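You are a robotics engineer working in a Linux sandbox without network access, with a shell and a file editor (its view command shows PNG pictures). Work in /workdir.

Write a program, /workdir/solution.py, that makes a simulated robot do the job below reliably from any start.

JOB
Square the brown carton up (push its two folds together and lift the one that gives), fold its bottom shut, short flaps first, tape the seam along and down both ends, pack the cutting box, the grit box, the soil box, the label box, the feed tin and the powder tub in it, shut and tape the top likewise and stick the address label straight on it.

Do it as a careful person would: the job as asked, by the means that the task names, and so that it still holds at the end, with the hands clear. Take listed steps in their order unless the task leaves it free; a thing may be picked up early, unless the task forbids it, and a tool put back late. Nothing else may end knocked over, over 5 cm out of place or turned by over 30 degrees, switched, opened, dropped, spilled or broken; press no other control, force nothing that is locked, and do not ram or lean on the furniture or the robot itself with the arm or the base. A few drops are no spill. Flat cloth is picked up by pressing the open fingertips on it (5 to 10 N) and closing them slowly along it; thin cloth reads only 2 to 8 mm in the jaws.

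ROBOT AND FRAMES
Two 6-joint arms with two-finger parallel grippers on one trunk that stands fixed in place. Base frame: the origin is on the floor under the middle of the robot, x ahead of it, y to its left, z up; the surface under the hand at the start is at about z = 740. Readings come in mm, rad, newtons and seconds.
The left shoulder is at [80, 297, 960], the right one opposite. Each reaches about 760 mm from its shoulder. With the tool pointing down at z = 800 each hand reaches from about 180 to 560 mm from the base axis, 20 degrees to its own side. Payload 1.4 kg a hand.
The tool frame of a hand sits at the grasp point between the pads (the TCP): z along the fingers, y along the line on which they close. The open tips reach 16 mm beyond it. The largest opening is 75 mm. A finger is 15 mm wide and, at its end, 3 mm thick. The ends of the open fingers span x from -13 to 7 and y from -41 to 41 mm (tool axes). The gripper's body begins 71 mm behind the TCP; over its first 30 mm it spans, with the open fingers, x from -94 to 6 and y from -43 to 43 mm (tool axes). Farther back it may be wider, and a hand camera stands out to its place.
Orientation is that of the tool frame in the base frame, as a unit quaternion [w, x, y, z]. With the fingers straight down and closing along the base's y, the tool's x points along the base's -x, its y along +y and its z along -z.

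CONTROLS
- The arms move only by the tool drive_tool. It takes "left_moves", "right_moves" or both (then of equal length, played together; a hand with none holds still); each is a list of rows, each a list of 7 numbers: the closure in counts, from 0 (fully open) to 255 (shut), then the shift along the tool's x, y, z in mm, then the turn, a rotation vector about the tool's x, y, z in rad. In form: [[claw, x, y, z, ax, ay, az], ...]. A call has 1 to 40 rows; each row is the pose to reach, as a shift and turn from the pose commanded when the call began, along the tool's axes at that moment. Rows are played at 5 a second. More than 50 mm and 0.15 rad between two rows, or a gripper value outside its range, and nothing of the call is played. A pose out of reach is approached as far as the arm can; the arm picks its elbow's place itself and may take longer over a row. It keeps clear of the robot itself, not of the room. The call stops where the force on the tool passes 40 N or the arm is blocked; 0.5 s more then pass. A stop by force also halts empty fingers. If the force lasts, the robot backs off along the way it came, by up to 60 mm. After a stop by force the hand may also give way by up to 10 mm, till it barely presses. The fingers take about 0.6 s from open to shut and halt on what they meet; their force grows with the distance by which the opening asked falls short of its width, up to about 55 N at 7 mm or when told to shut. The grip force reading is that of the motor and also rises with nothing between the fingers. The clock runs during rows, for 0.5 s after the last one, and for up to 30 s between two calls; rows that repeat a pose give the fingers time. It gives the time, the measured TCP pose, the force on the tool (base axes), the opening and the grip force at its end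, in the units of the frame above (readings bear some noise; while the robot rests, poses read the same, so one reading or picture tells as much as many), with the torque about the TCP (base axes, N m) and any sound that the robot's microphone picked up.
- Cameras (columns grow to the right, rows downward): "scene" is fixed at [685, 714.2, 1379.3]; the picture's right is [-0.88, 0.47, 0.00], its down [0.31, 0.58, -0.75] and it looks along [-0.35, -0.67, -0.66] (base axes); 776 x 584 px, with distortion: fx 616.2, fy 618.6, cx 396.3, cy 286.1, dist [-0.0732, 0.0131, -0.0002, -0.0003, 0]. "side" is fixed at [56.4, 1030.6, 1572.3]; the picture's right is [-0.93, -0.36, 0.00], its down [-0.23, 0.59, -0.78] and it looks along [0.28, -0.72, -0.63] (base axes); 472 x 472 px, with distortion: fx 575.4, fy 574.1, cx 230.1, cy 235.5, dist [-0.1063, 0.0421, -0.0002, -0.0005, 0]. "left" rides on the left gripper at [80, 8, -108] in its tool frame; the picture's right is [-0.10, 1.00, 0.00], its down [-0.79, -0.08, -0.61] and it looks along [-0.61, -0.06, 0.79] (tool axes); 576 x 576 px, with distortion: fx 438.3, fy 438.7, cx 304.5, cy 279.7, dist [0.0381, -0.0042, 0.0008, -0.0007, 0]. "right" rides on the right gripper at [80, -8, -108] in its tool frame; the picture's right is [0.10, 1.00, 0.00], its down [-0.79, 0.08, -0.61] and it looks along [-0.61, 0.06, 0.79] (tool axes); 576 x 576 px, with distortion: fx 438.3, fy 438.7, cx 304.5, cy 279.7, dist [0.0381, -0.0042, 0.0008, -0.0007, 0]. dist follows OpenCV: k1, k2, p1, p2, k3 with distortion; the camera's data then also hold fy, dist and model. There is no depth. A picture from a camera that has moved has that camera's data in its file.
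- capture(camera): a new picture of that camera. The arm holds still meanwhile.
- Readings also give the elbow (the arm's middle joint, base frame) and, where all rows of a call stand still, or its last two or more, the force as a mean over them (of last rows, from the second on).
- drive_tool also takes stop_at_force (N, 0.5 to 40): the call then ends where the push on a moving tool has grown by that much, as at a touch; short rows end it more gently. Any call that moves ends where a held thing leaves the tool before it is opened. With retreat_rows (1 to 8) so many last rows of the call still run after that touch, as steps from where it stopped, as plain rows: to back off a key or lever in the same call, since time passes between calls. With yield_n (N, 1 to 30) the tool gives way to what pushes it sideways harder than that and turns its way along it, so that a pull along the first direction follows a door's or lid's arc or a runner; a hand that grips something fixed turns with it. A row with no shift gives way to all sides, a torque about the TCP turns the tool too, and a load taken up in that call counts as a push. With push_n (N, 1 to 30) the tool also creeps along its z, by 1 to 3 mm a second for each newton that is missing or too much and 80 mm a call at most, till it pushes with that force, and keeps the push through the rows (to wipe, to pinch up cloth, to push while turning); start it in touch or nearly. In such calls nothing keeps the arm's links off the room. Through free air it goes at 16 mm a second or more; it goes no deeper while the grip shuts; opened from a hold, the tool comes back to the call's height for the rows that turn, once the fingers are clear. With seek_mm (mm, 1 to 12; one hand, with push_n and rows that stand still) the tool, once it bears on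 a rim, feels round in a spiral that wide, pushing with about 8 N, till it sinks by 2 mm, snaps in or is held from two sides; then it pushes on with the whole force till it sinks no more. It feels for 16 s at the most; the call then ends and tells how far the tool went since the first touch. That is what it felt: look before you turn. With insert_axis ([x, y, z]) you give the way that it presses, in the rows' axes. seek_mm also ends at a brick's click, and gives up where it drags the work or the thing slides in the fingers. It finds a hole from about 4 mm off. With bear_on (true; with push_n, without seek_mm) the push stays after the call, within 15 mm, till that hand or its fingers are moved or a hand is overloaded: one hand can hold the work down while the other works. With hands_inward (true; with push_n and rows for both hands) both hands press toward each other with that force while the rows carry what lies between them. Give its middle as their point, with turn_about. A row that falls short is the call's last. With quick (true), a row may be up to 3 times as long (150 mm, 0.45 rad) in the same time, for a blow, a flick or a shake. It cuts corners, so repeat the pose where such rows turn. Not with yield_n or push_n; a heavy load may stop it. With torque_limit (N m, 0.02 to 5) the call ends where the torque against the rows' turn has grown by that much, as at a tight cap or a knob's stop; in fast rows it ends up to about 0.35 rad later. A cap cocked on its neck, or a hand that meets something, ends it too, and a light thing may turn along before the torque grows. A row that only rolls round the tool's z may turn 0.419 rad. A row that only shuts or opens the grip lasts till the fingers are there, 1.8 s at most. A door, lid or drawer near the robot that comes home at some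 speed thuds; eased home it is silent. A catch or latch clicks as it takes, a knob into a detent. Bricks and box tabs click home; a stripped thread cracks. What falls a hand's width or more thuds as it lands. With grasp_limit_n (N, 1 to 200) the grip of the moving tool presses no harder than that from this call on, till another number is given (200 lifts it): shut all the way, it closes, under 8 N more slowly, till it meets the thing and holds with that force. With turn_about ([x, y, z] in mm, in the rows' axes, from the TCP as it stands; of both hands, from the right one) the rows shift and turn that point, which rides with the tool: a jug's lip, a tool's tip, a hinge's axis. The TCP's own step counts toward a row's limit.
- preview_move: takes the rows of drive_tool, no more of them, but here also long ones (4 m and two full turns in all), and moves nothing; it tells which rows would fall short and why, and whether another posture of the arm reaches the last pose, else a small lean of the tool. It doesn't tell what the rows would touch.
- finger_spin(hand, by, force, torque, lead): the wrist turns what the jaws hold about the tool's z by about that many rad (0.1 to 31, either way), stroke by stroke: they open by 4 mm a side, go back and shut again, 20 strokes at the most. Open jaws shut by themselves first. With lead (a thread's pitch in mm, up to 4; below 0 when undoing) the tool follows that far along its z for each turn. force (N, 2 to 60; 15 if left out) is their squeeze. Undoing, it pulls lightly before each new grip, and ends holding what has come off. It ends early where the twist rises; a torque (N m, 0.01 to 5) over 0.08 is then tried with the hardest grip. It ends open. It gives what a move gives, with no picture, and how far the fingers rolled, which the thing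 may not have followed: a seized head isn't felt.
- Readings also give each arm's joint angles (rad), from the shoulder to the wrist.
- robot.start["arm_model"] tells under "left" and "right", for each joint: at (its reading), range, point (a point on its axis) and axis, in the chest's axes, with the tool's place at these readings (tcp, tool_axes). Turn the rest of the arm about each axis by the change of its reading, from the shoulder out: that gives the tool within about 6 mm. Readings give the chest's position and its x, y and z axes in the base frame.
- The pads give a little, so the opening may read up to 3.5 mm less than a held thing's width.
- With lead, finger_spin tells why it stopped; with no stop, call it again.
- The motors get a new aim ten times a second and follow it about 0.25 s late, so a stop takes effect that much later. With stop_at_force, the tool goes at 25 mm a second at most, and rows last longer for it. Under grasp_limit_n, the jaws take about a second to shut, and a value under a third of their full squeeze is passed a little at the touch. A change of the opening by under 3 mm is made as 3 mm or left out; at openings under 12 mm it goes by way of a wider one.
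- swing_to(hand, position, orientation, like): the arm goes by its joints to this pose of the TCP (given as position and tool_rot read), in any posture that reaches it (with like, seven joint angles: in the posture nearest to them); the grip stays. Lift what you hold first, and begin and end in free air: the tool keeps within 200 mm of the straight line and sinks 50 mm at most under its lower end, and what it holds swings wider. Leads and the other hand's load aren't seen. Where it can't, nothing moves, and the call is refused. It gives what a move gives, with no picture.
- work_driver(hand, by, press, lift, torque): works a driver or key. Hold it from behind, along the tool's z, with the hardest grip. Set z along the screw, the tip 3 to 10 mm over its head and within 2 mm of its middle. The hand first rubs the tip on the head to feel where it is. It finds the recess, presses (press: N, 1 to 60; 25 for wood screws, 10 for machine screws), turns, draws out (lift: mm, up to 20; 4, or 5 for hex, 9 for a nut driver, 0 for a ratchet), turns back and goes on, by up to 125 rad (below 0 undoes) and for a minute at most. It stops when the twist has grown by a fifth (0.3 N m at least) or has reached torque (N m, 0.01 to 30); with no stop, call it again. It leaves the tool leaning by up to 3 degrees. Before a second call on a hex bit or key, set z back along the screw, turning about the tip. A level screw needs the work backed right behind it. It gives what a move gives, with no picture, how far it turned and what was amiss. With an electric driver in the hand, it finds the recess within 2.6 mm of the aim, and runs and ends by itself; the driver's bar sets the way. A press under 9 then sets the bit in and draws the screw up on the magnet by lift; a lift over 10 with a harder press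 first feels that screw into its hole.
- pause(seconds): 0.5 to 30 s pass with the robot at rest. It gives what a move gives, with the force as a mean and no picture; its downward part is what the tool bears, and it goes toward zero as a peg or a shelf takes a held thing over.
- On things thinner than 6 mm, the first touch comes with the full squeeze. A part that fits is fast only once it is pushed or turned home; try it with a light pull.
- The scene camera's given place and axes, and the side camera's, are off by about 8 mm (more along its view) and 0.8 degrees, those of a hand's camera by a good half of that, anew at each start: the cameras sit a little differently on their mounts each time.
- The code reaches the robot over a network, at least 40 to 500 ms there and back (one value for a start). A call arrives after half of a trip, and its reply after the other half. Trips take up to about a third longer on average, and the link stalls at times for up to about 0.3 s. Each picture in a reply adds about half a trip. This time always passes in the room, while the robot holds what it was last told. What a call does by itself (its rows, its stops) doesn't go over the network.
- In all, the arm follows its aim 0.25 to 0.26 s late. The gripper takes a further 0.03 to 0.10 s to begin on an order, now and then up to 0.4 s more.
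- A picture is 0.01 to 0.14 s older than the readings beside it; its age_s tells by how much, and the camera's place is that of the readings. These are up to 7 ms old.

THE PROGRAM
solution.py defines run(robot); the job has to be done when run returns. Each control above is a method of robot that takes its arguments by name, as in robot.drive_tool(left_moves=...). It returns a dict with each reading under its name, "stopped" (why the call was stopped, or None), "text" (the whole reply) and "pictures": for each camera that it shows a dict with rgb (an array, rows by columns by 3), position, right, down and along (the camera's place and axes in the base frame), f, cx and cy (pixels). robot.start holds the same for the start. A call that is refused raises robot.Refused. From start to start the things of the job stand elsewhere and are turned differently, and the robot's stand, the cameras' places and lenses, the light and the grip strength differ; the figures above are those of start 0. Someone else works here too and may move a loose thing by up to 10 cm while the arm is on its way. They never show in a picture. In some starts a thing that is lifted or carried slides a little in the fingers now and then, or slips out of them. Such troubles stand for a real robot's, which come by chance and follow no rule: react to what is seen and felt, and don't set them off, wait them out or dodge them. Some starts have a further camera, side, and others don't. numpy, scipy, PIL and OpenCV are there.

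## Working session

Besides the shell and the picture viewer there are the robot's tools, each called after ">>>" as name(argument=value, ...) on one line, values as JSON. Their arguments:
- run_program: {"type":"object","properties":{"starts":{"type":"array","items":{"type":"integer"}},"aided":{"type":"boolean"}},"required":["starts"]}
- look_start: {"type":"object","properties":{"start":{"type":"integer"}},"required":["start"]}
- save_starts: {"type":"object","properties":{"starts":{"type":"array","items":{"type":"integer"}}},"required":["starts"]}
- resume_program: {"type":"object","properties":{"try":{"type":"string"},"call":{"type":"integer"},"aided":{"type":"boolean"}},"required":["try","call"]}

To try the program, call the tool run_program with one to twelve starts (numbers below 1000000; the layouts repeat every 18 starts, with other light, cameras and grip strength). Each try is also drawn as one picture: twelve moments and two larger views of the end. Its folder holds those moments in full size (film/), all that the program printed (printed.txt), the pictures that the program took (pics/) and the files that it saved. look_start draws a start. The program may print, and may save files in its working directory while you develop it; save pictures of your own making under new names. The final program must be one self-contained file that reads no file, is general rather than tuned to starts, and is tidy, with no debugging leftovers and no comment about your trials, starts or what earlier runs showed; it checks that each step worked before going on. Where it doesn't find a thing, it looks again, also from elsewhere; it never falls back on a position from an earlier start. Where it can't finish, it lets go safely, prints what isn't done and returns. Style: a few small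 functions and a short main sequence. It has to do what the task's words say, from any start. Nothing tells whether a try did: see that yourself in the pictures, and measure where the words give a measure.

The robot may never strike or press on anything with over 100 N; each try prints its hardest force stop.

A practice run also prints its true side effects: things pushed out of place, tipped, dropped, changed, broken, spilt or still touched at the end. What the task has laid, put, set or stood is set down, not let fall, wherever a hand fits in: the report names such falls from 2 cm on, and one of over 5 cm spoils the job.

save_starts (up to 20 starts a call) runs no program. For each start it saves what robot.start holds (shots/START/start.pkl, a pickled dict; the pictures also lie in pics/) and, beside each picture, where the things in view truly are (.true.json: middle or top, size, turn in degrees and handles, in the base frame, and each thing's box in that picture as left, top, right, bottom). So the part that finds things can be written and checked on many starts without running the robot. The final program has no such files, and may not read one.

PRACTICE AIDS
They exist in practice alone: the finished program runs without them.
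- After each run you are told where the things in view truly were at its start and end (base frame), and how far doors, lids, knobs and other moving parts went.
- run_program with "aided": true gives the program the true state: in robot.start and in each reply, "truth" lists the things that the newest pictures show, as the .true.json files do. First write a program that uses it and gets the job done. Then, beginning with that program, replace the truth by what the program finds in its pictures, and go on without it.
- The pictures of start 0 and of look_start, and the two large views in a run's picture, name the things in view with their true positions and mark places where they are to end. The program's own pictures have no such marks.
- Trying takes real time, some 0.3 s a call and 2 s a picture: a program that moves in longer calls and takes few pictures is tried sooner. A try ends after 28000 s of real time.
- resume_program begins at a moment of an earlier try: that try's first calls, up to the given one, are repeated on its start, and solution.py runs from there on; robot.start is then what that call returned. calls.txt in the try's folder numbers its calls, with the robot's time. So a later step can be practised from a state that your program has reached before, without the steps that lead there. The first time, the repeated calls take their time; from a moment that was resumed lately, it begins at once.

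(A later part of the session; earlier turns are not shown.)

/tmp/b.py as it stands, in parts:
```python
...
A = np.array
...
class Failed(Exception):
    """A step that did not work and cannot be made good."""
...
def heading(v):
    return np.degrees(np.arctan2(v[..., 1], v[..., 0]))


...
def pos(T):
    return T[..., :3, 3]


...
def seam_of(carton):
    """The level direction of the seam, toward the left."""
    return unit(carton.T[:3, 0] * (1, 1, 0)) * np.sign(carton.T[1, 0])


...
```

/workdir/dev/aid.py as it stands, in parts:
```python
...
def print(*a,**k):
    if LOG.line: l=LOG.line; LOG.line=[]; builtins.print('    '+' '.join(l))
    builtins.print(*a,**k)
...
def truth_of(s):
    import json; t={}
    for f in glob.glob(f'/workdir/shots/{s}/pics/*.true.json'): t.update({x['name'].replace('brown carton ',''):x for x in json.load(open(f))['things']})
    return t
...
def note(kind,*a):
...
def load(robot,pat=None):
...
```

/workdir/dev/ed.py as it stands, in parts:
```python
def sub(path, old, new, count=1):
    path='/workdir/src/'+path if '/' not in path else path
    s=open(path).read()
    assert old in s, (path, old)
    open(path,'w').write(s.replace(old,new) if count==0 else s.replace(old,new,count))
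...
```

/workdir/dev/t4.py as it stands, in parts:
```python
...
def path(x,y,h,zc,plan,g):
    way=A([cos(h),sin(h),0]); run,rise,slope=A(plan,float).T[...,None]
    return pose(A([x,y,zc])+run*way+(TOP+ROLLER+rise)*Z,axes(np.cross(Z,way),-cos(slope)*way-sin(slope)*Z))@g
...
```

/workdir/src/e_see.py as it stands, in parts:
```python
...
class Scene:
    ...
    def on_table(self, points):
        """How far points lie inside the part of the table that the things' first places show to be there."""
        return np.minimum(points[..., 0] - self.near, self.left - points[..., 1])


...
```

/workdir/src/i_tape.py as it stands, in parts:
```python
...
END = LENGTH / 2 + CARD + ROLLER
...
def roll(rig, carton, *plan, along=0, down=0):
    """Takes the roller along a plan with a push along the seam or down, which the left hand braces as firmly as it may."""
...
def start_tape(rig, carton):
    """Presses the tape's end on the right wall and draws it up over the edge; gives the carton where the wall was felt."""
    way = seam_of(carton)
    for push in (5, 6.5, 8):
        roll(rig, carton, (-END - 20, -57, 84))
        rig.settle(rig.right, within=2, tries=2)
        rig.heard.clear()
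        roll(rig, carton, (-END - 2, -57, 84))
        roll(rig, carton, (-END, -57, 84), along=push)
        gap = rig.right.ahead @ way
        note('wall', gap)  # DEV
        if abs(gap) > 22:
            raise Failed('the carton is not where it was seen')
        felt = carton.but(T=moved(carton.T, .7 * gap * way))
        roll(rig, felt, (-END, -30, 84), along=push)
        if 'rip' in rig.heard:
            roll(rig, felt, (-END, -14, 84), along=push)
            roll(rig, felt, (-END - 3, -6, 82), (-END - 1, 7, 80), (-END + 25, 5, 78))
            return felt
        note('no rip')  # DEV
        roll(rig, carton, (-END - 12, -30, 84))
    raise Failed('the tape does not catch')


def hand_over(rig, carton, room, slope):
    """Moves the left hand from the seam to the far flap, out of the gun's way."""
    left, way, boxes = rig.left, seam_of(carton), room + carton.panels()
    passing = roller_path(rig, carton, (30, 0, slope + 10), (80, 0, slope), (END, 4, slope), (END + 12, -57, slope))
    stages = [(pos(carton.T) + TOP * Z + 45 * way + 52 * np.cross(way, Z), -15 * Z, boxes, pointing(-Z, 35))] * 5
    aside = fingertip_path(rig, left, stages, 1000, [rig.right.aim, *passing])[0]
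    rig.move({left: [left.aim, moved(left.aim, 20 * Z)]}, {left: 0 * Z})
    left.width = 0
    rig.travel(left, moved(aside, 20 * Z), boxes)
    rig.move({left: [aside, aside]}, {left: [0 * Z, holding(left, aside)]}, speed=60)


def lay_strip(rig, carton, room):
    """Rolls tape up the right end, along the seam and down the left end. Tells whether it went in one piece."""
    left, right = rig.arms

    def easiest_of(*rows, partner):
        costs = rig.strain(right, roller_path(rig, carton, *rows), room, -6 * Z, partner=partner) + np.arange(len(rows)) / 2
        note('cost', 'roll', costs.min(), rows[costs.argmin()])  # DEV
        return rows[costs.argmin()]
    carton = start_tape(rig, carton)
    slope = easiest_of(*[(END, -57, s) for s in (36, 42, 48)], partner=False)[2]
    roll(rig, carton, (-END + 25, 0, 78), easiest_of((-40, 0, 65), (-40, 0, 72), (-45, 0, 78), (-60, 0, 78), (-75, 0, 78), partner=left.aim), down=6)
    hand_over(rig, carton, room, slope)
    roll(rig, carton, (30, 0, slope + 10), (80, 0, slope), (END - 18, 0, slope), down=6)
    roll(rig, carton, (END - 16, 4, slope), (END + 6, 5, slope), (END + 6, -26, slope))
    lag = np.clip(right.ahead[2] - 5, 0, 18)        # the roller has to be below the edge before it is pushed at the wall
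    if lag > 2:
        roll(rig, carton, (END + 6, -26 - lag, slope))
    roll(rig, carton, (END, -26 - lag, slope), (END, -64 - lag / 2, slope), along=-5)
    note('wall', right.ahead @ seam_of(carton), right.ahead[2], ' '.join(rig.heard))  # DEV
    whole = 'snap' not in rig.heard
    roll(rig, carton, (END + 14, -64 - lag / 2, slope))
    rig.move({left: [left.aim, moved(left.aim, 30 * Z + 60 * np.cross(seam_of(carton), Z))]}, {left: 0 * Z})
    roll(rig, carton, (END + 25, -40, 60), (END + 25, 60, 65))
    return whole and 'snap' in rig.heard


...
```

View /workdir/runs/180_start2002/film.png

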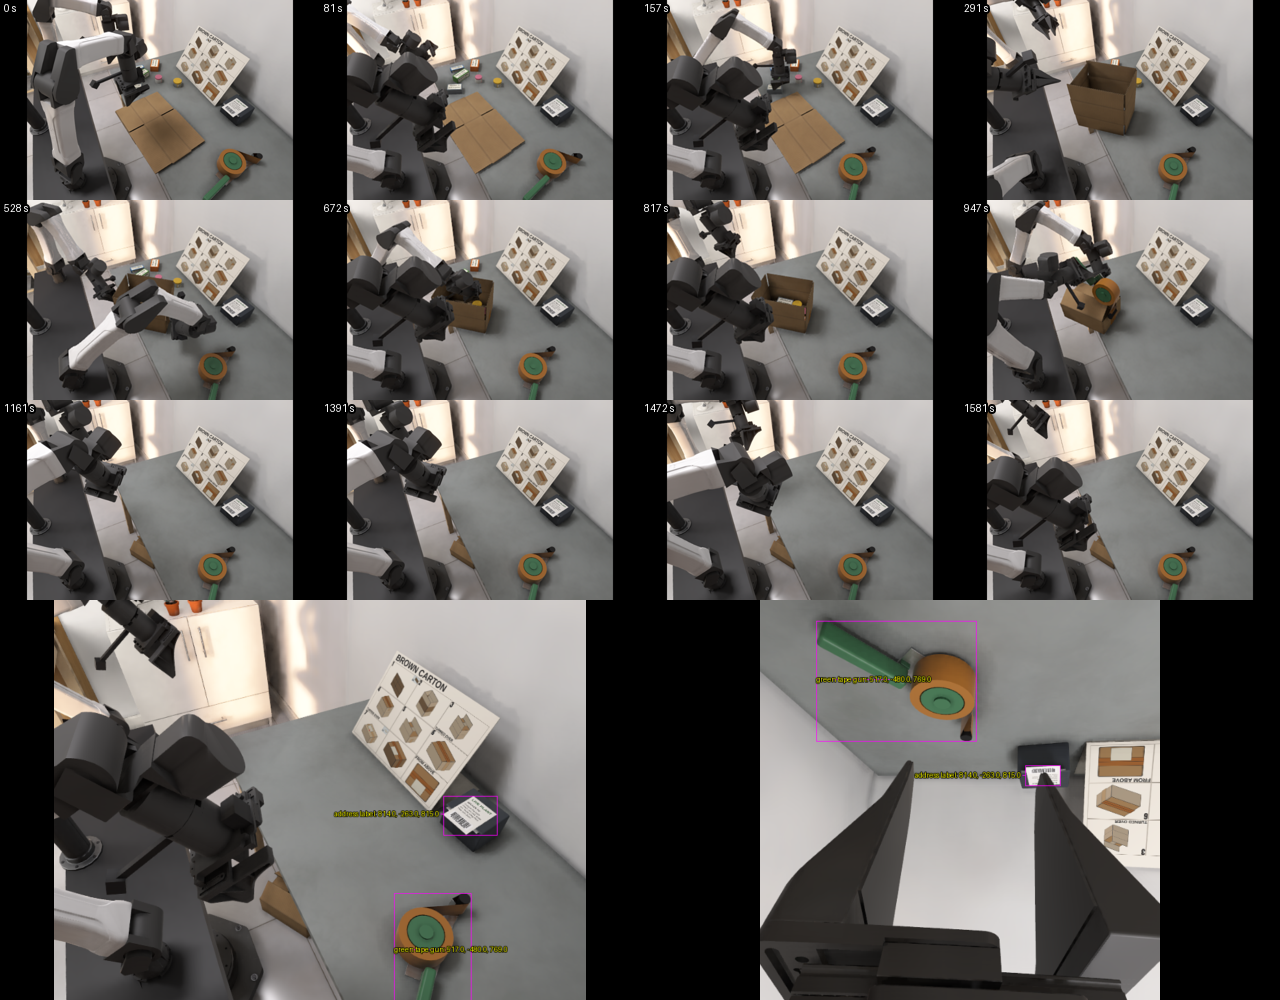

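View /workdir/pics/a.png

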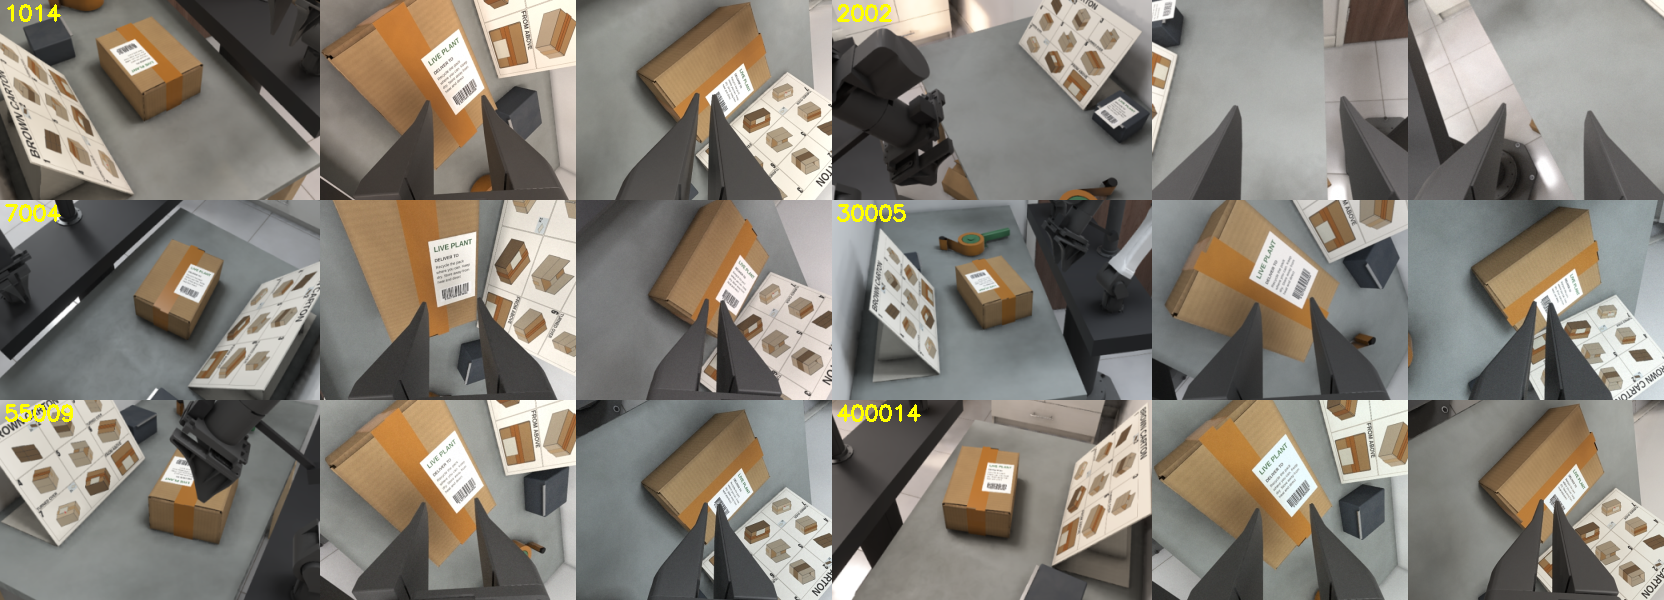

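```bash
cd /workdir; ls runs/180_start2002/film; python3 - <<'E'
import cv2,numpy as np,glob
d='/workdir/runs/180_start2002/'
fs=[d+'pics/'+n+'.png' for n in ('503_scene','504_side','529_scene','530_side','573_right')]+[sorted(glob.glob(d+'film/*'))[7]]
ims=[cv2.imread(f) for f in fs]; ims=[cv2.resize(i,(i.shape[1]*480//i.shape[0],480)) for i in ims]
rows=[np.hstack(ims[:3]),np.hstack(ims[3:])]; w=max(r.shape[1] for r in rows)
cv2.imwrite('/workdir/pics/a.png',np.vstack([np.pad(r,((0,0),(0,w-r.shape[1]),(0,0))) for r in rows]))
E
sed -n 501,533p runs/180_start2002/calls.txt | awk '{printf "%s:%s ",$1,$2}'; grep -n "spot\|near\b\|on_table" src/*.py | cut -c1-220
```

```text
00_0s.png
01_81s.png
02_157s.png
03_291s.png
04_528s.png
05_672s.png
06_817s.png
07_947s.png
08_1161s.png
09_1391s.png
10_1472s.png
11_1581s.png
501:923.6 502:924.7 503:925.7 504:926.9 505:928.2 506:929.6 507:930.6 508:931.8 509:932.7 510:933.9 511:935.1 512:936.8 513:939.4 514:942.2 515:944.6 516:947.4 517:949.3 518:950.8 519:952.2 520:953.4 521:954.7 522:955.9 523:957.0 524:958.4 525:959.6 526:962.1 527:963.5 528:966.5 529:969.2 530:972.5 531:972.6 532:976.3 533:978.9 src/b_arm.py:242:        """A cost for each pose: near 0 with room to spare, over 20 at a joint's limit or in a collision."""
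src/b_arm.py:258:        spots = [pose((x, y * arm.side, z), turn(Y, -50) @ DOWN) for x in (330, 450) for y in (-60, 150, 380) for z in (1000, 1150)]
src/b_arm.py:259:        nodes, margin = joints(arm.hand, np.concatenate([ends, *lifts, spots]))
src/d_calib.py:57:        s.spots, s.looks = s.rays(A([p.pt for p in points]) - .25), np.sqrt(looks / looks.sum(1, keepdims=True))
src/d_calib.py:78:    firsts, pairs = np.cumsum([0] + [len(s.spots) for s in shots]), []
src/d_calib.py:83:        ways = np.vstack([s.spots[a] @ ori(s.T).T, t.spots[b] @ ori(t.T).T])
src/d_calib.py:90:            agreed = cv2.findEssentialMat(s.spots[a, :2], t.spots[b, :2], EYE, cv2.RANSAC, .999, .002)[1] if len(a) > 14 else None
src/d_calib.py:102:    return shot[good], np.unique(group[good], return_inverse=True)[1], np.vstack([s.spots for s in shots])[good]
src/d_calib.py:118:    near = np.exp(-((np.arange(700, 860)[:, None] + .5 - LEVELS) / (LEVEL_DOUBT + .8)) ** 2 / 2) / (LEVEL_DOUBT + .8)
src/d_calib.py:120:    level, fits, weights = near.argmax(1), near.max(1), crowd ** -.5
src/d_calib.py:130:    shot, spot, rays = seen
src/d_calib.py:132:    points = cross_rays(pos(places)[shot], times(ori(places)[shot], rays), spot)
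src/d_calib.py:139:            due, near = s.place(s.error), s.place(s.error + 1e-4 * np.eye(len(s.error)))
src/d_calib.py:140:            chain[6 * i:6 * i + 6, SLOTS[s.name]] = np.c_[pos(near) - pos(due), rotvec(ori(near) @ ori(due).T)].T / 1e-4
src/d_calib.py:142:        back, arms = ori(places)[shot].swapaxes(1, 2), points[spot] - pos(places)[shot]
src/d_calib.py:152:                                   (V, spot, point_side @ by_point), (v, spot, times(point_side, miss))):
src/d_calib.py:157:        W[shot, spot] = shot_side @ by_point
src/d_calib.py:168:    return points[(np.bincount(spot[sound], minlength=len(points)) >= 3) & (V[:, 2, 2] < 2)]
src/e_see.py:198:        self.spot = None        # where the carton is to stand
src/e_see.py:208:    def on_table(self, points):
src/e_see.py:210:        return np.minimum(points[..., 0] - self.near, self.left - points[..., 1])
src/e_see.py:316:    scene.near, scene.left = min(points[:, 0].min(), scene.carton.T[0, 3] - 120), points[:, 1].max()
src/f_square.py:65:    """A place near the flat carton's own that is handy for the arms and leaves room at its folds."""
src/f_square.py:70:    cost += (np.maximum(0, np.abs(yaw + 3) - 5) / 6) ** 2 + (np.maximum(0, 85 - scene.on_table(pos(frames))) / 8) ** 2
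src/f_square.py:114:def on_table(T, width):
src/f_square.py:126:    near, far = np.moveaxis(A([folds(c) for c in stages]), 1, 0)
src/f_square.py:129:    push = push * unit(near - far) - hold * times(turn(-np.cross(Z, across), corners), across)
src/f_square.py:131:    stop = fingertip_path(rig, left, [(near[0], resist[0], room + stages[k].panels(), poking(across, 3.5)) for k in (0, -1)], 1000)[0]
src/f_square.py:134:    lifted[0] = on_table(lifted[0], JAWS) if carton.corner < 4 else lifted[0]
src/f_square.py:135:    return stages, {left: A([on_table(stop, 0)] * len(stages)), right: lifted}, {left: resist, right: push}
src/g_turn.py:4:def work_spot(scene, room):
src/g_turn.py:6:    spots = A(list(itertools.product(range(372, 443, 10), range(-100, 1, 10), range(130, 147, 4))), float)
src/g_turn.py:7:    frames = pose(spots * (1, 1, 0), turn(Z, spots[:, 2] - 90))
src/g_turn.py:8:    cost = norm((spots - (412, -60, 138)) / (15, 25, 5)) ** 2 + crowding(frames, rim(A([90, 125])), room, 35) / 3
src/g_turn.py:10:    return frames[(cost + (np.maximum(0, 95 - scene.on_table(pos(frames))) / 8) ** 2).argmin()]
src/g_turn.py:40:        near = (places[0] - 20 * ways[arm][0], .01 * ways[arm][0], *stages[0][2:])
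src/g_turn.py:41:        paths[arm] = fingertip_path(rig, arm, [near] + stages, 8)
src/g_turn.py:110:def stands_at(carton, spot, within):
src/g_turn.py:112:    return norm(pos(now) - pos(spot)) < within and apart(ori(now), ori(spot)) < within / 3
src/g_turn.py:115:def bring(rig, scene, within, spot=None):
src/g_turn.py:116:    """Slides the standing carton until it is near enough to a spot, its own if none is given."""
src/g_turn.py:117:    spot = scene.spot if spot is None else spot
src/g_turn.py:119:        if stands_at(scene.carton, spot, within):
src/g_turn.py:122:        see_carton(rig, scene, [carry(rig, scene.carton, spot, scene.room(), plan, 9 if scene.packed else 6)], corner=10)
src/g_turn.py:166:    """Gets the open tube square and on its spot by its flaps, since it may collapse under a push on its ends."""
src/g_turn.py:169:        if carton.flaps.max() > 35 or abs(corner - 90) < 4.5 and stands_at(carton, scene.spot, 20):
src/g_turn.py:172:        squared = carton.but(T=scene.spot @ inv(level_frame(carton)) @ carton.T, corner=91.)
src/g_turn.py:182:    standing = stand_up(rig, scene.carton, scene.spot @ pose(14 * Y), scene.room())
src/g_turn.py:187:# Lifted by its near side, the carton swings on to the far one; lifted low by its open end, it swings on to its bottom.
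src/g_turn.py:212:        see_turned(rig, scene, [carry(rig, carton, scene.spot, scene.room(), plan, squeeze, 90), carton])
src/h_shut.py:55:    """The numbers of the upper end's flaps: the short ones left and right, the long ones near and far."""
src/h_shut.py:91:    """Stages and paths of the right hand on the near flap and of the left, with its jaws level and across the seam, on the far one."""
src/i_tape.py:69:    cost += (np.maximum(0, 45 - scene.on_table(apply(places, pos(TAPING_GRIP)))) / 8) ** 2
src/i_tape.py:220:    spots = [(run * way + TOP * Z, Z) for run in range(-105, 106, 42)] + [(side * (END - ROLLER) * way + (TOP - 25) * Z, side * way) for side in (-1, 1)]
src/i_tape.py:221:    best = np.full((len(spots), 2), np.nan)
src/i_tape.py:224:        for i, (spot, out) in enumerate(spots):
src/i_tape.py:225:            points = pos(carton.T) + spot + np.outer((-8, 8), np.cross(way, Z))
src/j_pack.py:55:    costs = sum(reach_costs(rig, arm, finals, near, 2 * width + 8) for near in (sides, ends)) + np.repeat(rolls / 18, len(spins(item)))
src/j_pack.py:67:def spare_places(scene, item, keep_off, near, count):
src/j_pack.py:69:    spots = A(list(itertools.product(range(200, 681, 20), range(-100, 501, 20), (0,) if len(spins(item)) > 2 else (0, 45, 90, 135))), float)
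src/j_pack.py:70:    frames = flat_pose(spots, item.T[2, 3])
src/j_pack.py:73:    cramped += (np.maximum(0, -clearance(points, keep_off, table=False).min(1)) / 4) ** 2 + (np.maximum(0, -scene.on_table(points).min(1)) / 4) ** 2
src/j_pack.py:74:    cramped += norm(pos(frames) - near) / 200
src/j_pack.py:83:def plan_shift(rig, scene, item, takes, keep_off, near, inward=None):
src/j_pack.py:85:    frames, cramped = spare_places(scene, item, keep_off, near, 200)
src/j_pack.py:236:def packing_spot(scene):
src/j_pack.py:237:    """A free place near the carton's own from where the left hand reaches all of its floor."""
src/j_pack.py:238:    frames = moved(scene.spot, A(list(itertools.product(range(-40, 21, 10), range(0, 81, 10), [0]))))
src/j_pack.py:239:    cost = norm(pos(frames) - pos(scene.spot)) / 40 + (np.maximum(0, norm(pos(frames) - (60, 300, 0)) - 478) / 12) ** 2
src/j_pack.py:242:    return frames[(cost + (np.maximum(0, 95 - scene.on_table(pos(frames))) / 8) ** 2).argmin()]
src/j_pack.py:250:        bring(rig, scene, 22, packing_spot(scene))
src/j_pack.py:260:    return flat + [box(scene.spot @ pose((x, y, TABLE)), (across, along, 200)) for x, y, across, along in ((-35, 0, 330, 290), (0, -5, 94, 354))]
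src/j_pack.py:266:    scene.spot = work_spot(scene, fixed)
src/k_label.py:36:def labelling_spot(rig, scene):
src/k_label.py:39:    spots = A(list(itertools.product(range(340, 461, 15), range(-30, 121, 15), range(92, 114, 7))), float)
src/k_label.py:40:    frames, balls = flat_pose(spots - (0, 0, 90), 0), rig.right.balls(30)
src/k_label.py:44:    cost += crowding(frames, rim(A([90, 160])), scene.room(), 25) + (np.maximum(0, 95 - scene.on_table(pos(frames))) / 8) ** 2
src/k_label.py:45:    cost += norm((spots - (390, 20, 100)) / (50, 60, 15)) ** 2
src/k_label.py:46:    note('cost', 'lay', cost.min(), spots[cost.argmin()])  # DEV
src/k_label.py:95:    spots = apply(place, np.linspace(47, -47, 7)[:, None] * X)
src/k_label.py:98:    costs = sum(rig.strain(left, placed(p, turns, TIP), boxes, -7 * Z) for p in spots[[0, 3]]) + (angle(turns[:, :, 2], -Z) / 20) ** 2
src/k_label.py:100:    rig.travel(left, placed(spots[0] + 25 * Z, R, TIP), boxes)
src/k_label.py:101:    dab(rig, left, R, spots[:4], stay=True)
src/k_label.py:105:    dab(rig, left, R, spots[3:])
src/k_label.py:126:    scene.spot = labelling_spot(rig, scene)
```

View /workdir/pics/a.png

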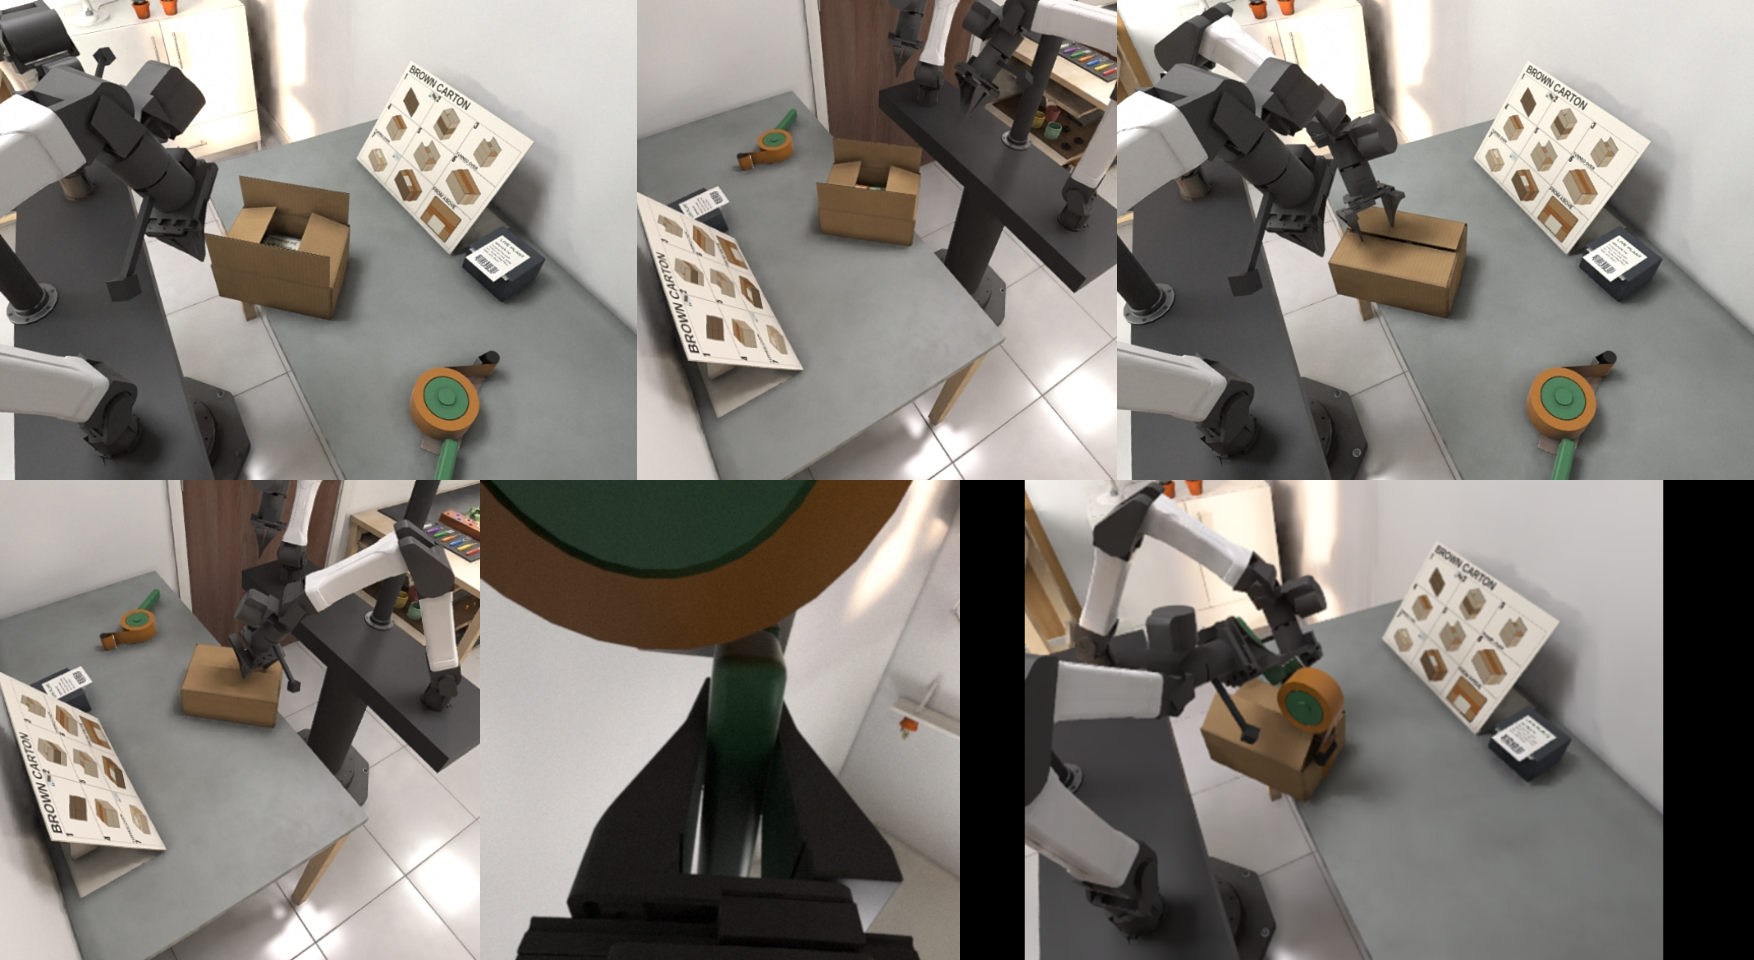

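```bash
cd /workdir; grep -n "def holding" -A14 src/h_shut.py; grep -n "def find_spot\|def choose_spot\|def make_room" -A32 src/f_square.py src/g_turn.py | cut -c1-200 | head -90; grep -n "def bring" -A22 src/*.py | cut -c1-200
```

```text
83:def holding(arm, T, lean=0):
84-    """The push that holds the carton down: 17 N, or less where the soft joints would give so far that the arm counts as blocked."""
85-    force = -17 * (Z + lean)
86-    q, lead = arm.wanted(T, force)
87-    return force * min(1, 110 / norm(pos(links(arm.hand, q + lead)[-1]) - pos(links(arm.hand, q)[-1])))
88-
89-
90-def long_flap_paths(rig, carton, room, bridged):
91-    """Stages and paths of the right hand on the near flap and of the left, with its jaws level and across the seam, on the far one."""
92-    (left, right), ks = rig.arms, upper_flaps(carton)[1]
93-    plan = [(*p, 30) for p in ((-16, 72, 0), (0, 72, 2), (20, 72, 5), (45, 71, 6), (68, 68, 6), (90, 64, 7))]
94-    turns = level_jaws(times(turn(Z, A([45, 60, 75, 90, 105, 120, 135])), seam_of(carton)), np.arange(-50, 51, 10))
95-    stages = {left: flap_stages(left, carton, ks, ks[1], plan + plan[-1:], room, turns),
96-              right: flap_stages(right, carton, ks, ks[0], plan + [(90, 64, 7, -50)], room)}
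97-    paths = {left: fingertip_path(rig, left, stages[left], 3, None, turns)}
src/g_turn.py:115:def bring(rig, scene, within, spot=None):
src/g_turn.py-116-    """Slides the standing carton until it is near enough to a spot, its own if none is given."""
src/g_turn.py-117-    spot = scene.spot if spot is None else spot
src/g_turn.py-118-    for _ in range(3):
src/g_turn.py-119-        if stands_at(scene.carton, spot, within):
src/g_turn.py-120-            return
src/g_turn.py-121-        plan = [(part, 0, min(scene.carton.T[2, 3] - TABLE + 15, 115)) for part in (0, .5, .9, 1, 1)]
src/g_turn.py-122-        see_carton(rig, scene, [carry(rig, scene.carton, spot, scene.room(), plan, 9 if scene.packed else 6)], corner=10)
src/g_turn.py-123-
src/g_turn.py-124-
src/g_turn.py-125-def lead_flaps(rig, carton, utmost, last, room, choices, wide, narrow):
src/g_turn.py-126-    """Each hand takes one of its choice of flaps from above between its jaws; they lead the carton to an utmost state and back to a last."""
src/g_turn.py-127-    def toward(start, end, part):
src/g_turn.py-128-        return Carton(between(start.T, end.T, part), *[(1 - part) * getattr(start, key) + part * getattr(end, key) for key in ('corner', 'flaps')])
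src/g_turn.py-129-
src/g_turn.py-130-    def holds(c, k):
src/g_turn.py-131-        lean = ori(c.but(flaps=.55 * np.minimum(c.flaps, 0)).flap(k))
src/g_turn.py-132-        return pose(apply(c.flap(k), ways[:, :1] * Y + (FLAP - wide / 9) * Z), lean @ turn(X, ways[:, 1]) @ axes(-Z, Y) @ turn(Z, ways[:, 2]))
src/g_turn.py-133-    stages = [toward(carton, utmost, part) for part in (0, .33, .67, 1)] + [toward(utmost, last, .5), last]
src/g_turn.py-134-    ways, paths = A(list(itertools.product(range(-60, 61, 30), range(-60, 61, 10), (0, 180))), float), {}
src/g_turn.py-135-    for arm, ks in list(zip(rig.arms, choices)) * 2:
src/g_turn.py-136-        arm.width, arm.point = wide, np.zeros(3)
src/g_turn.py-137-        options = A([np.concatenate([holds(c, k) for k in ks]) for c in stages])
```

```bash
cd /workdir/dev; cat > /tmp/t.py <<'E'
from lib import *
import json
j=json.load(open('/workdir/runs/180_start2002/pics/503_scene.json'))
R=np.column_stack([j[k] for k in('right','down','along')]); K=A([[j['f'],0,j['cx']],[0,j.get('fy',j['f']),j['cy']],[0,0,1]])
def bp(u,v,z=740):
    p=cv2.undistortPoints(A([[[u*584/480,v*584/480]]],float),K,A(j['dist'],float))[0,0]; d=R@[*p,1]; o=A(j['position']); return o+d*(z-o[2])/d[2]
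print('edge',bp(265,335),bp(343,478),bp(215,235)); print('corner',bp(333,317),bp(285,319),'top',bp(213,260,845),bp(177,252,845))
for l in range(18):
    fs=sorted(glob.glob(f'/workdir/dev/states/{l:02}-*_8_*.pkl'),key=os.path.getmtime)
    if not fs: continue
    d,scene,i,_=pickle.load(open(fs[-1],'rb')); t=truth_of(l).get('brown carton')
    print(l,'near',round(scene.near),'spot',pos(scene.spot)[:2],round(heading(scene.spot[:3,0])+90),'margin',round(scene.spot[0,3]-scene.near),'flat',t and (t['centre'][:2],t['yaw']),'board',pos(scene.fixtures[0].T)[:2])
E
PYTHONPATH=.:$PYTHONPATH python3 /tmp/t.py; sed -n 1,12p ../src/g_turn.py; sed -n 232,275p ../src/j_pack.py; grep -h -o "\[wall [-0-9]*\] roll[^]]*\]" /tmp/logs17*/* | cut -c1-90 | tail -30
```

```text
edge [ 315.4 -182.6  740. ] [ 333. -478.  740.] [303.6 126.5 740. ]
corner [ 454.  -204.2  740. ] [ 364.9 -165.8  740. ] top [270.2 -45.9 845. ] [210.9   6.4 845. ]
0 near 239 spot [412. -50.] 138 margin 173 flat ([429.0, 21.0], -90.0) board [715.8 128.9]
1 near 217 spot [412. -60.] 138 margin 195 flat ([340.0, 21.0], -86.0) board [704.8 121.4]
2 near 197 spot [392. -60.] 138 margin 195 flat ([325.0, -85.0], -90.0) board [663.6  19.5]
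3 near 254 spot [412. -60.] 138 margin 158 flat ([363.0, -22.0], -83.0) board [717.5 104.9]
4 near 314 spot [412. -60.] 138 margin 98 flat ([427.0, -56.0], -83.0) board [867.6  41.4]
5 near 279 spot [412. -60.] 138 margin 133 flat ([450.0, -51.0], -115.0) board [744.6  97.2]
6 near 172 spot [382. -30.] 134 margin 210 flat ([325.0, 15.0], -90.0) board [655.4 119.1]
7 near 206 spot [412. -60.] 138 margin 206 flat ([433.0, 44.0], -104.0) board [721.3  56.7]
8 near 326 spot [422. -60.] 138 margin 96 flat ([486.0, -33.0], -108.0) board [806.5 226.8]
9 near 296 spot [412. -60.] 138 margin 116 flat ([426.0, 5.0], -95.0) board [820.7 105.2]
10 near 263 spot [412. -60.] 138 margin 149 flat ([451.0, -159.0], -103.0) board [763.6 -63.1]
11 near 171 spot [392. -50.] 138 margin 221 flat ([325.0, -35.0], -90.0) board [657.6  68.3]
12 near 256 spot [412. -60.] 138 margin 156 flat ([425.0, -35.0], -90.0) board [754.5  65.7]
13 near 346 spot [432. -60.] 138 margin 86 flat ([525.0, -135.0], -90.0) board [854.4 -30.8]
14 near 292 spot [412. -60.] 138 margin 120 flat ([450.0, -80.0], -115.0) board [765.  35.]
15 near 155 spot [382. -60.] 138 margin 227 flat ([325.0, -85.0], -90.0) board [652.2  16.2]
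16 near 264 spot [412. -60.] 138 margin 148 flat ([407.0, -55.0], -95.0) board [749.4  72.8]
17 near 200 spot [412. -50.] 138 margin 212 flat ([415.0, 95.0], -90.0) board [686.  165.5]

# ---------------------------------------------------------------- turning the carton between both hands

def work_spot(scene, room):
    """A level frame, y along the seam, where the carton stands free and the hands reach it well."""
    spots = A(list(itertools.product(range(372, 443, 10), range(-100, 1, 10), range(130, 147, 4))), float)
    frames = pose(spots * (1, 1, 0), turn(Z, spots[:, 2] - 90))
    cost = norm((spots - (412, -60, 138)) / (15, 25, 5)) ** 2 + crowding(frames, rim(A([90, 125])), room, 35) / 3
    cost += crowding(frames, [(a, b, 0) for a in (-25, 25) for b in (-160, 150)], room, 22) / 3
    return frames[(cost + (np.maximum(0, 95 - scene.on_table(pos(frames))) / 8) ** 2).argmin()]


    else:
        item.T, item.shifts = plan.place, item.shifts + scene.carton.flaps.any()


def packing_spot(scene):
    """A free place near the carton's own from where the left hand reaches all of its floor."""
    frames = moved(scene.spot, A(list(itertools.product(range(-40, 21, 10), range(0, 81, 10), [0]))))
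    cost = norm(pos(frames) - pos(scene.spot)) / 40 + (np.maximum(0, norm(pos(frames) - (60, 300, 0)) - 478) / 12) ** 2
    cost += crowding(frames, rim(A([90, 125])), scene.room(*GOODS), 35) / 3 + crowding(frames, rim(A([90, 125])), scene.room(), 25)
    cost += crowding(frames, rim(A([90, 125])), [item for name, item in scene.things.items() if name in GOODS], 75) / 20
    return frames[(cost + (np.maximum(0, 95 - scene.on_table(pos(frames))) / 8) ** 2).argmin()]


def pack(rig, scene):
    for _ in range(20):
        names = [name for name in GOODS if name in scene.things]
        if not names:
            return
        bring(rig, scene, 22, packing_spot(scene))
        item = easiest(rig, scene, names)
        transfer(rig, scene, item, plan_packing(rig, scene, item))
        see_carton(rig, scene, shift=40, flaps=10)
    raise Failed('not all goods are packed')


def working_zone(scene, goal):
    """Boxes round where the carton and the hands will pass."""
    flat = [box(T, (450, 200, 300)) for T in between(scene.carton.T, goal.T, (.5, 1))] + [box(goal.T, (510, 200, 120))]
    return flat + [box(scene.spot @ pose((x, y, TABLE)), (across, along, 200)) for x, y, across, along in ((-35, 0, 330, 290), (0, -5, 94, 354))]


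def make_room(rig, scene):
    """Lays the gun ready and moves goods out of the carton's way."""
    fixed = scene.room(GUN, *GOODS)
    scene.spot = work_spot(scene, fixed)
    zone = working_zone(scene, elbow_room(scene, fixed))
    scene.handy = handy_place(rig, scene, zone)
    shift_gun(rig, scene, scene.handy)
    park(rig, rig.right, scene.boxes())
    for _ in range(8):
        names = [name for name, item in scene.things.items() if name in GOODS and clearance(apply(item.T, rim(item.half)), zone, False).min() < -10]
        if not names:
            return
        item = easiest(rig, scene, names)
[wall 0] roll:1(136 -57 48) roll:2(-60 0 78) [wall 1 13 rip]
[wall 0] roll:25(136 -57 48) roll:2(-75 0 78) [wall -2 13 rip]
[wall 1] roll:7(136 -57 48) roll:0(-40 0 65) [wall 2 11 rip]
[wall -2] roll:25(136 -57 48) roll:2(-60 0 78) [wall -1 9 rip]
[wall 0] roll:40(136 -57 48) roll:2(-60 0 78) tip:6 [wall 1 8 rip]
[wall -2] roll:24(136 -57 48) roll:1(-45 0 78) [wall -1 8 rip]
[wall 2] roll:1(136 -57 48) roll:0(-40 0 65) [wall 0 8 rip]
[wall -1] roll:35(136 -57 48) roll:2(-60 0 78) [wall 1 8 rip]
[wall 0] roll:33(136 -57 48) roll:1(-45 0 78) <648 stopped in row 3 (left hand): the arm w
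[wall 2] roll:29(136 -57 48) roll:2(-60 0 78) [wall 0 9 rip]
[wall 4] roll:66(136 -57 48) roll:0(-40 0 65) [wall -1 9 rip]
[wall 0] roll:23(136 -57 48) roll:2(-75 0 78) [wall 0 10 rip]
[wall 2] roll:26(136 -57 48) roll:9(-75 0 78) [wall 2 7 rip]
[wall 1] roll:8(136 -57 48) roll:2(-75 0 78) [wall 2 15 rip]
[wall 3] roll:27(136 -57 48) roll:0(-40 0 72) tip:5 [wall 2 13 rip]
[wall 1] roll:1(136 -57 48) roll:2(-60 0 78) [wall -1 9 rip]
[wall 2] roll:2(136 -57 48) roll:2(-60 0 78) [wall -1 13 rip]
[wall -1] roll:1(136 -57 48) roll:2(-60 0 78) [wall -2 11 rip]
[wall 1] roll:2(136 -57 48) roll:0(-40 0 65) [wall -2 10 rip]
[wall 1] roll:8(136 -57 48) roll:2(-75 0 78) [wall -1 11 rip]
[wall 1] roll:7(136 -57 48) roll:1(-45 0 78) tip:5 [wall 1 11 rip]
[wall 5] roll:28(136 -57 48) roll:2(-75 0 78) [wall -4 52 rip]
[wall 6] roll:29(136 -57 48) roll:2(-75 0 78) [wall -58 65 rip]
[wall 6] roll:29(136 -57 48) roll:2(-75 0 78) <347 snap, rip> <353 snap> [wall -61 65 rip 
[wall 5] roll:29(136 -57 48) roll:2(-75 0 78) [wall -2 11 rip]
[wall 4] roll:5(136 -57 48) roll:0(-40 0 72) tip:5 [wall 1 10 rip]
[wall -1] roll:23(136 -57 48) roll:2(-75 0 78) [wall -1 12 rip]
[wall 0] roll:21(136 -57 48) roll:5(-75 0 78) [wall -1 7 rip]
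[wall 2] roll:24(136 -57 48) roll:2(-75 0 78) [wall -1 12 rip]
[wall 2] roll:22(136 -57 48) roll:0(-40 0 72) [wall 1 11 rip]
```

```bash
cd /workdir; python3 - <<'E'
import cv2,numpy as np,glob
d='/workdir/runs/180_start2002/'
a=cv2.imread(d+'film/07_947s.png'); b=cv2.imread(d+'pics/529_scene.png'); print(a.shape,b.shape)
k=a.shape[0]/584
ca=cv2.resize(a[int(130*k):int(430*k),int(170*k):int(470*k)],(780,780),interpolation=cv2.INTER_CUBIC); cb=cv2.resize(b[130:430,170:470],(780,780),interpolation=cv2.INTER_CUBIC)
g=np.hstack([cv2.resize(cv2.imread(d+f'pics/{n}_right.png'),(390,390)) for n in (539,542,573,528)])
im=np.vstack([np.hstack([cb,ca]),g]); cv2.imwrite('/workdir/pics/a.png',np.uint8(255*(im/255)**.65))
E
grep -n "def fold_long_flaps" -A32 src/h_shut.py | cut -c1-190
```

```text
(400, 640, 3) (584, 776, 3)
104:def fold_long_flaps(rig, carton, room, bridged, hold_at):
105-    """Both hands fold the long flaps; then the left spreads its fingers over the seam, so far along it, and holds them alone."""
106-    left, right = rig.arms
107-    left.width = right.width = 0
108-    stages, paths = long_flap_paths(rig, carton, room, bridged)
109-    if bridged:
110-        over = bridge(carton)
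111-        close_in(rig, {right: paths[right]}, stages)
112-        rig.travel(left, moved(over, 70 * Z), room + carton.panels())
113-        rig.settle(left, within=2, tries=2)
114-        left.point = A([58., 4, -49])
115-        rig.move({left: over}, {left: -9 * Z}, speed=50, rest=2)
116-        press_along(rig, {right: paths[right]}, stages, (1, 2, 3))
117-        rig.move({left: moved(over, 110 * Z)}, {left: 0 * Z})
118-        press_along(rig, {right: paths[right]}, stages, (4,))
119-        close_in(rig, {left: paths[left]}, stages)
120-        press_along(rig, {left: paths[left]}, stages, (1, 2, 3, 4))
121-    else:
122-        close_in(rig, paths, stages)
123-        press_along(rig, paths, stages, (1, 2, 3, 4))
124-    press_along(rig, paths, stages, (5,))
125-    seam = seam_of(carton)
126-    far = np.cross(seam, Z)
127-    rig.move({left: left.aim, right: paths[right][[5, 6, 6]]}, {left: -10 * Z, right: [-5 * Z, -5 * Z - 3 * seam, -10 * Z]}, speed=60)
128-    width = 48 / abs(left.aim[:3, 1] @ far)
129-    over = placed(pos(carton.T) + TOP * Z + hold_at * seam, ori(left.aim), leading_edge(ori(left.aim), -Z) * (1, 0, 1))
130-    forces = [-4 * Z, -4 * Z + 3 * unit(pos(over) - pos(left.aim)), holding(left, over)]
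131-    if rig.move({left: [left.aim, over, over]}, {left: forces}, speed=40, widths={left: [0, width, width]}) not in HARMLESS:
132-        raise Failed('the left hand does not come to bear on the seam')
133-    rig.move({right: [right.aim, moved(right.aim, 30 * Z - 40 * right.aim[:3, 2])]}, {right: 0 * Z})
134-    return carton.folded({k: 90 for pair in upper_flaps(carton) for k in pair})
```

View /workdir/pics/a.png

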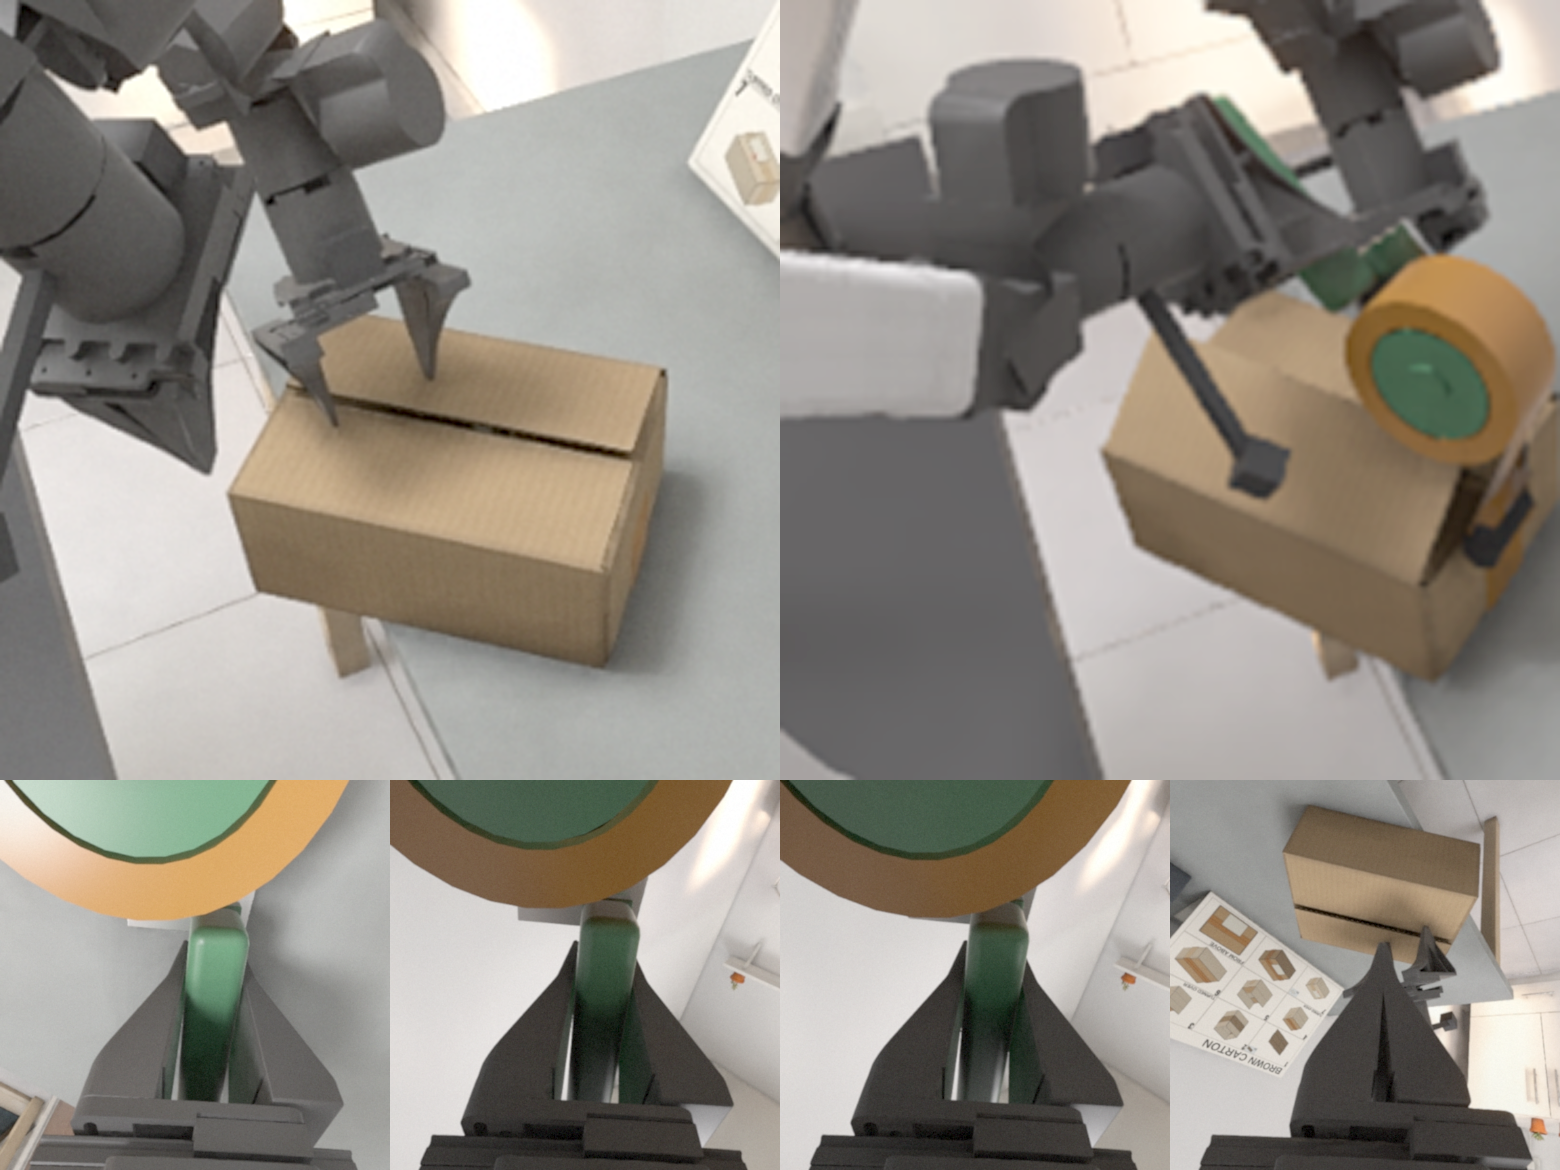

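```bash
cd /workdir/dev; cat > /tmp/e.py <<'E'
from ed import *
sub('i_tape.py',"""            roll(rig, felt, (-END - 3, -6, 82), (-END - 1, 7, 80), (-END + 25, 5, 78))
""","")
sub('i_tape.py','"""Presses the tape\'s end on the right wall and draws it up over the edge;','"""Presses the tape\'s end on the right wall and draws it up to the edge;')
sub('i_tape.py','''def hand_over(rig, carton, room, slope):
''','''def mount(rig, carton, stop):
    """Takes the roller over the right edge and along the top to a stop; begins again higher if it is held back."""
    way = seam_of(carton)
    for rise in (0, 12, 24):
        roll(rig, carton, (-END - 3, rise - 6, 82), (-END - 1, rise + 7, 80), (-END + 25, rise + 5, 78))
        note('mount', rig.right.ahead @ way)  # DEV
        if rig.right.ahead @ way > -15:
            roll(rig, carton, (-END + 25, 0, 78), stop, down=6)
            if rig.right.ahead @ way > -25:
                return
        print('The roller is held back at the edge')
    roll(rig, carton, (-END - 10, 20, 80))
    raise Failed('the roller does not get on to the top')


def hand_over(rig, carton, room, slope):
''')
sub('i_tape.py',"roll(rig, carton, (-END + 25, 0, 78), easiest_of((-40, 0, 65), (-40, 0, 72), (-45, 0, 78), (-60, 0, 78), (-75, 0, 78), partner=left.aim), down=6)",
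 "mount(rig, carton, easiest_of((-40, 0, 65), (-40, 0, 72), (-45, 0, 78), (-60, 0, 78), (-75, 0, 78), partner=left.aim))")
sub('g_turn.py',"range(372, 443, 10)","range(372, 433, 10)")
sub('g_turn.py',"np.maximum(0, 95 - scene.on_table(pos(frames)))","np.maximum(0, 122 - scene.on_table(pos(frames)))")
E
PYTHONPATH=. python3 /tmp/e.py; cd ..; python3 - <<'E'
import cv2,numpy as np,glob,os
d='/workdir/runs/180_start1014/'
fs=sorted(glob.glob(d+'pics/*_scene.png')); print([os.path.basename(f)[:3] for f in fs])
ims=[]
for f in fs[3:]:
    i=cv2.resize(cv2.imread(f)[20:420,130:630],(250,200),interpolation=cv2.INTER_AREA); cv2.putText(i,os.path.basename(f)[:3],(2,16),0,.6,(0,255,255),2); ims.append(i)
ims+=[ims[0]*0]*(-len(ims)%8); cv2.imwrite('/workdir/pics/a.png',np.vstack([np.hstack(ims[i:i+8]) for i in range(0,len(ims),8)]))
E
```

```text
['000', '082', '103', '110', '120', '152', '178', '200', '217', '270', '293', '312', '340', '364', '393', '400', '427', '434', '461', '486', '494', '500', '526', '545', '568', '577', '594', '611', '620', '637', '655', '665', '683', '699', '708', '725', '742', '761', '787', '839', '858', '874', '878', '893', '915', '919']
```

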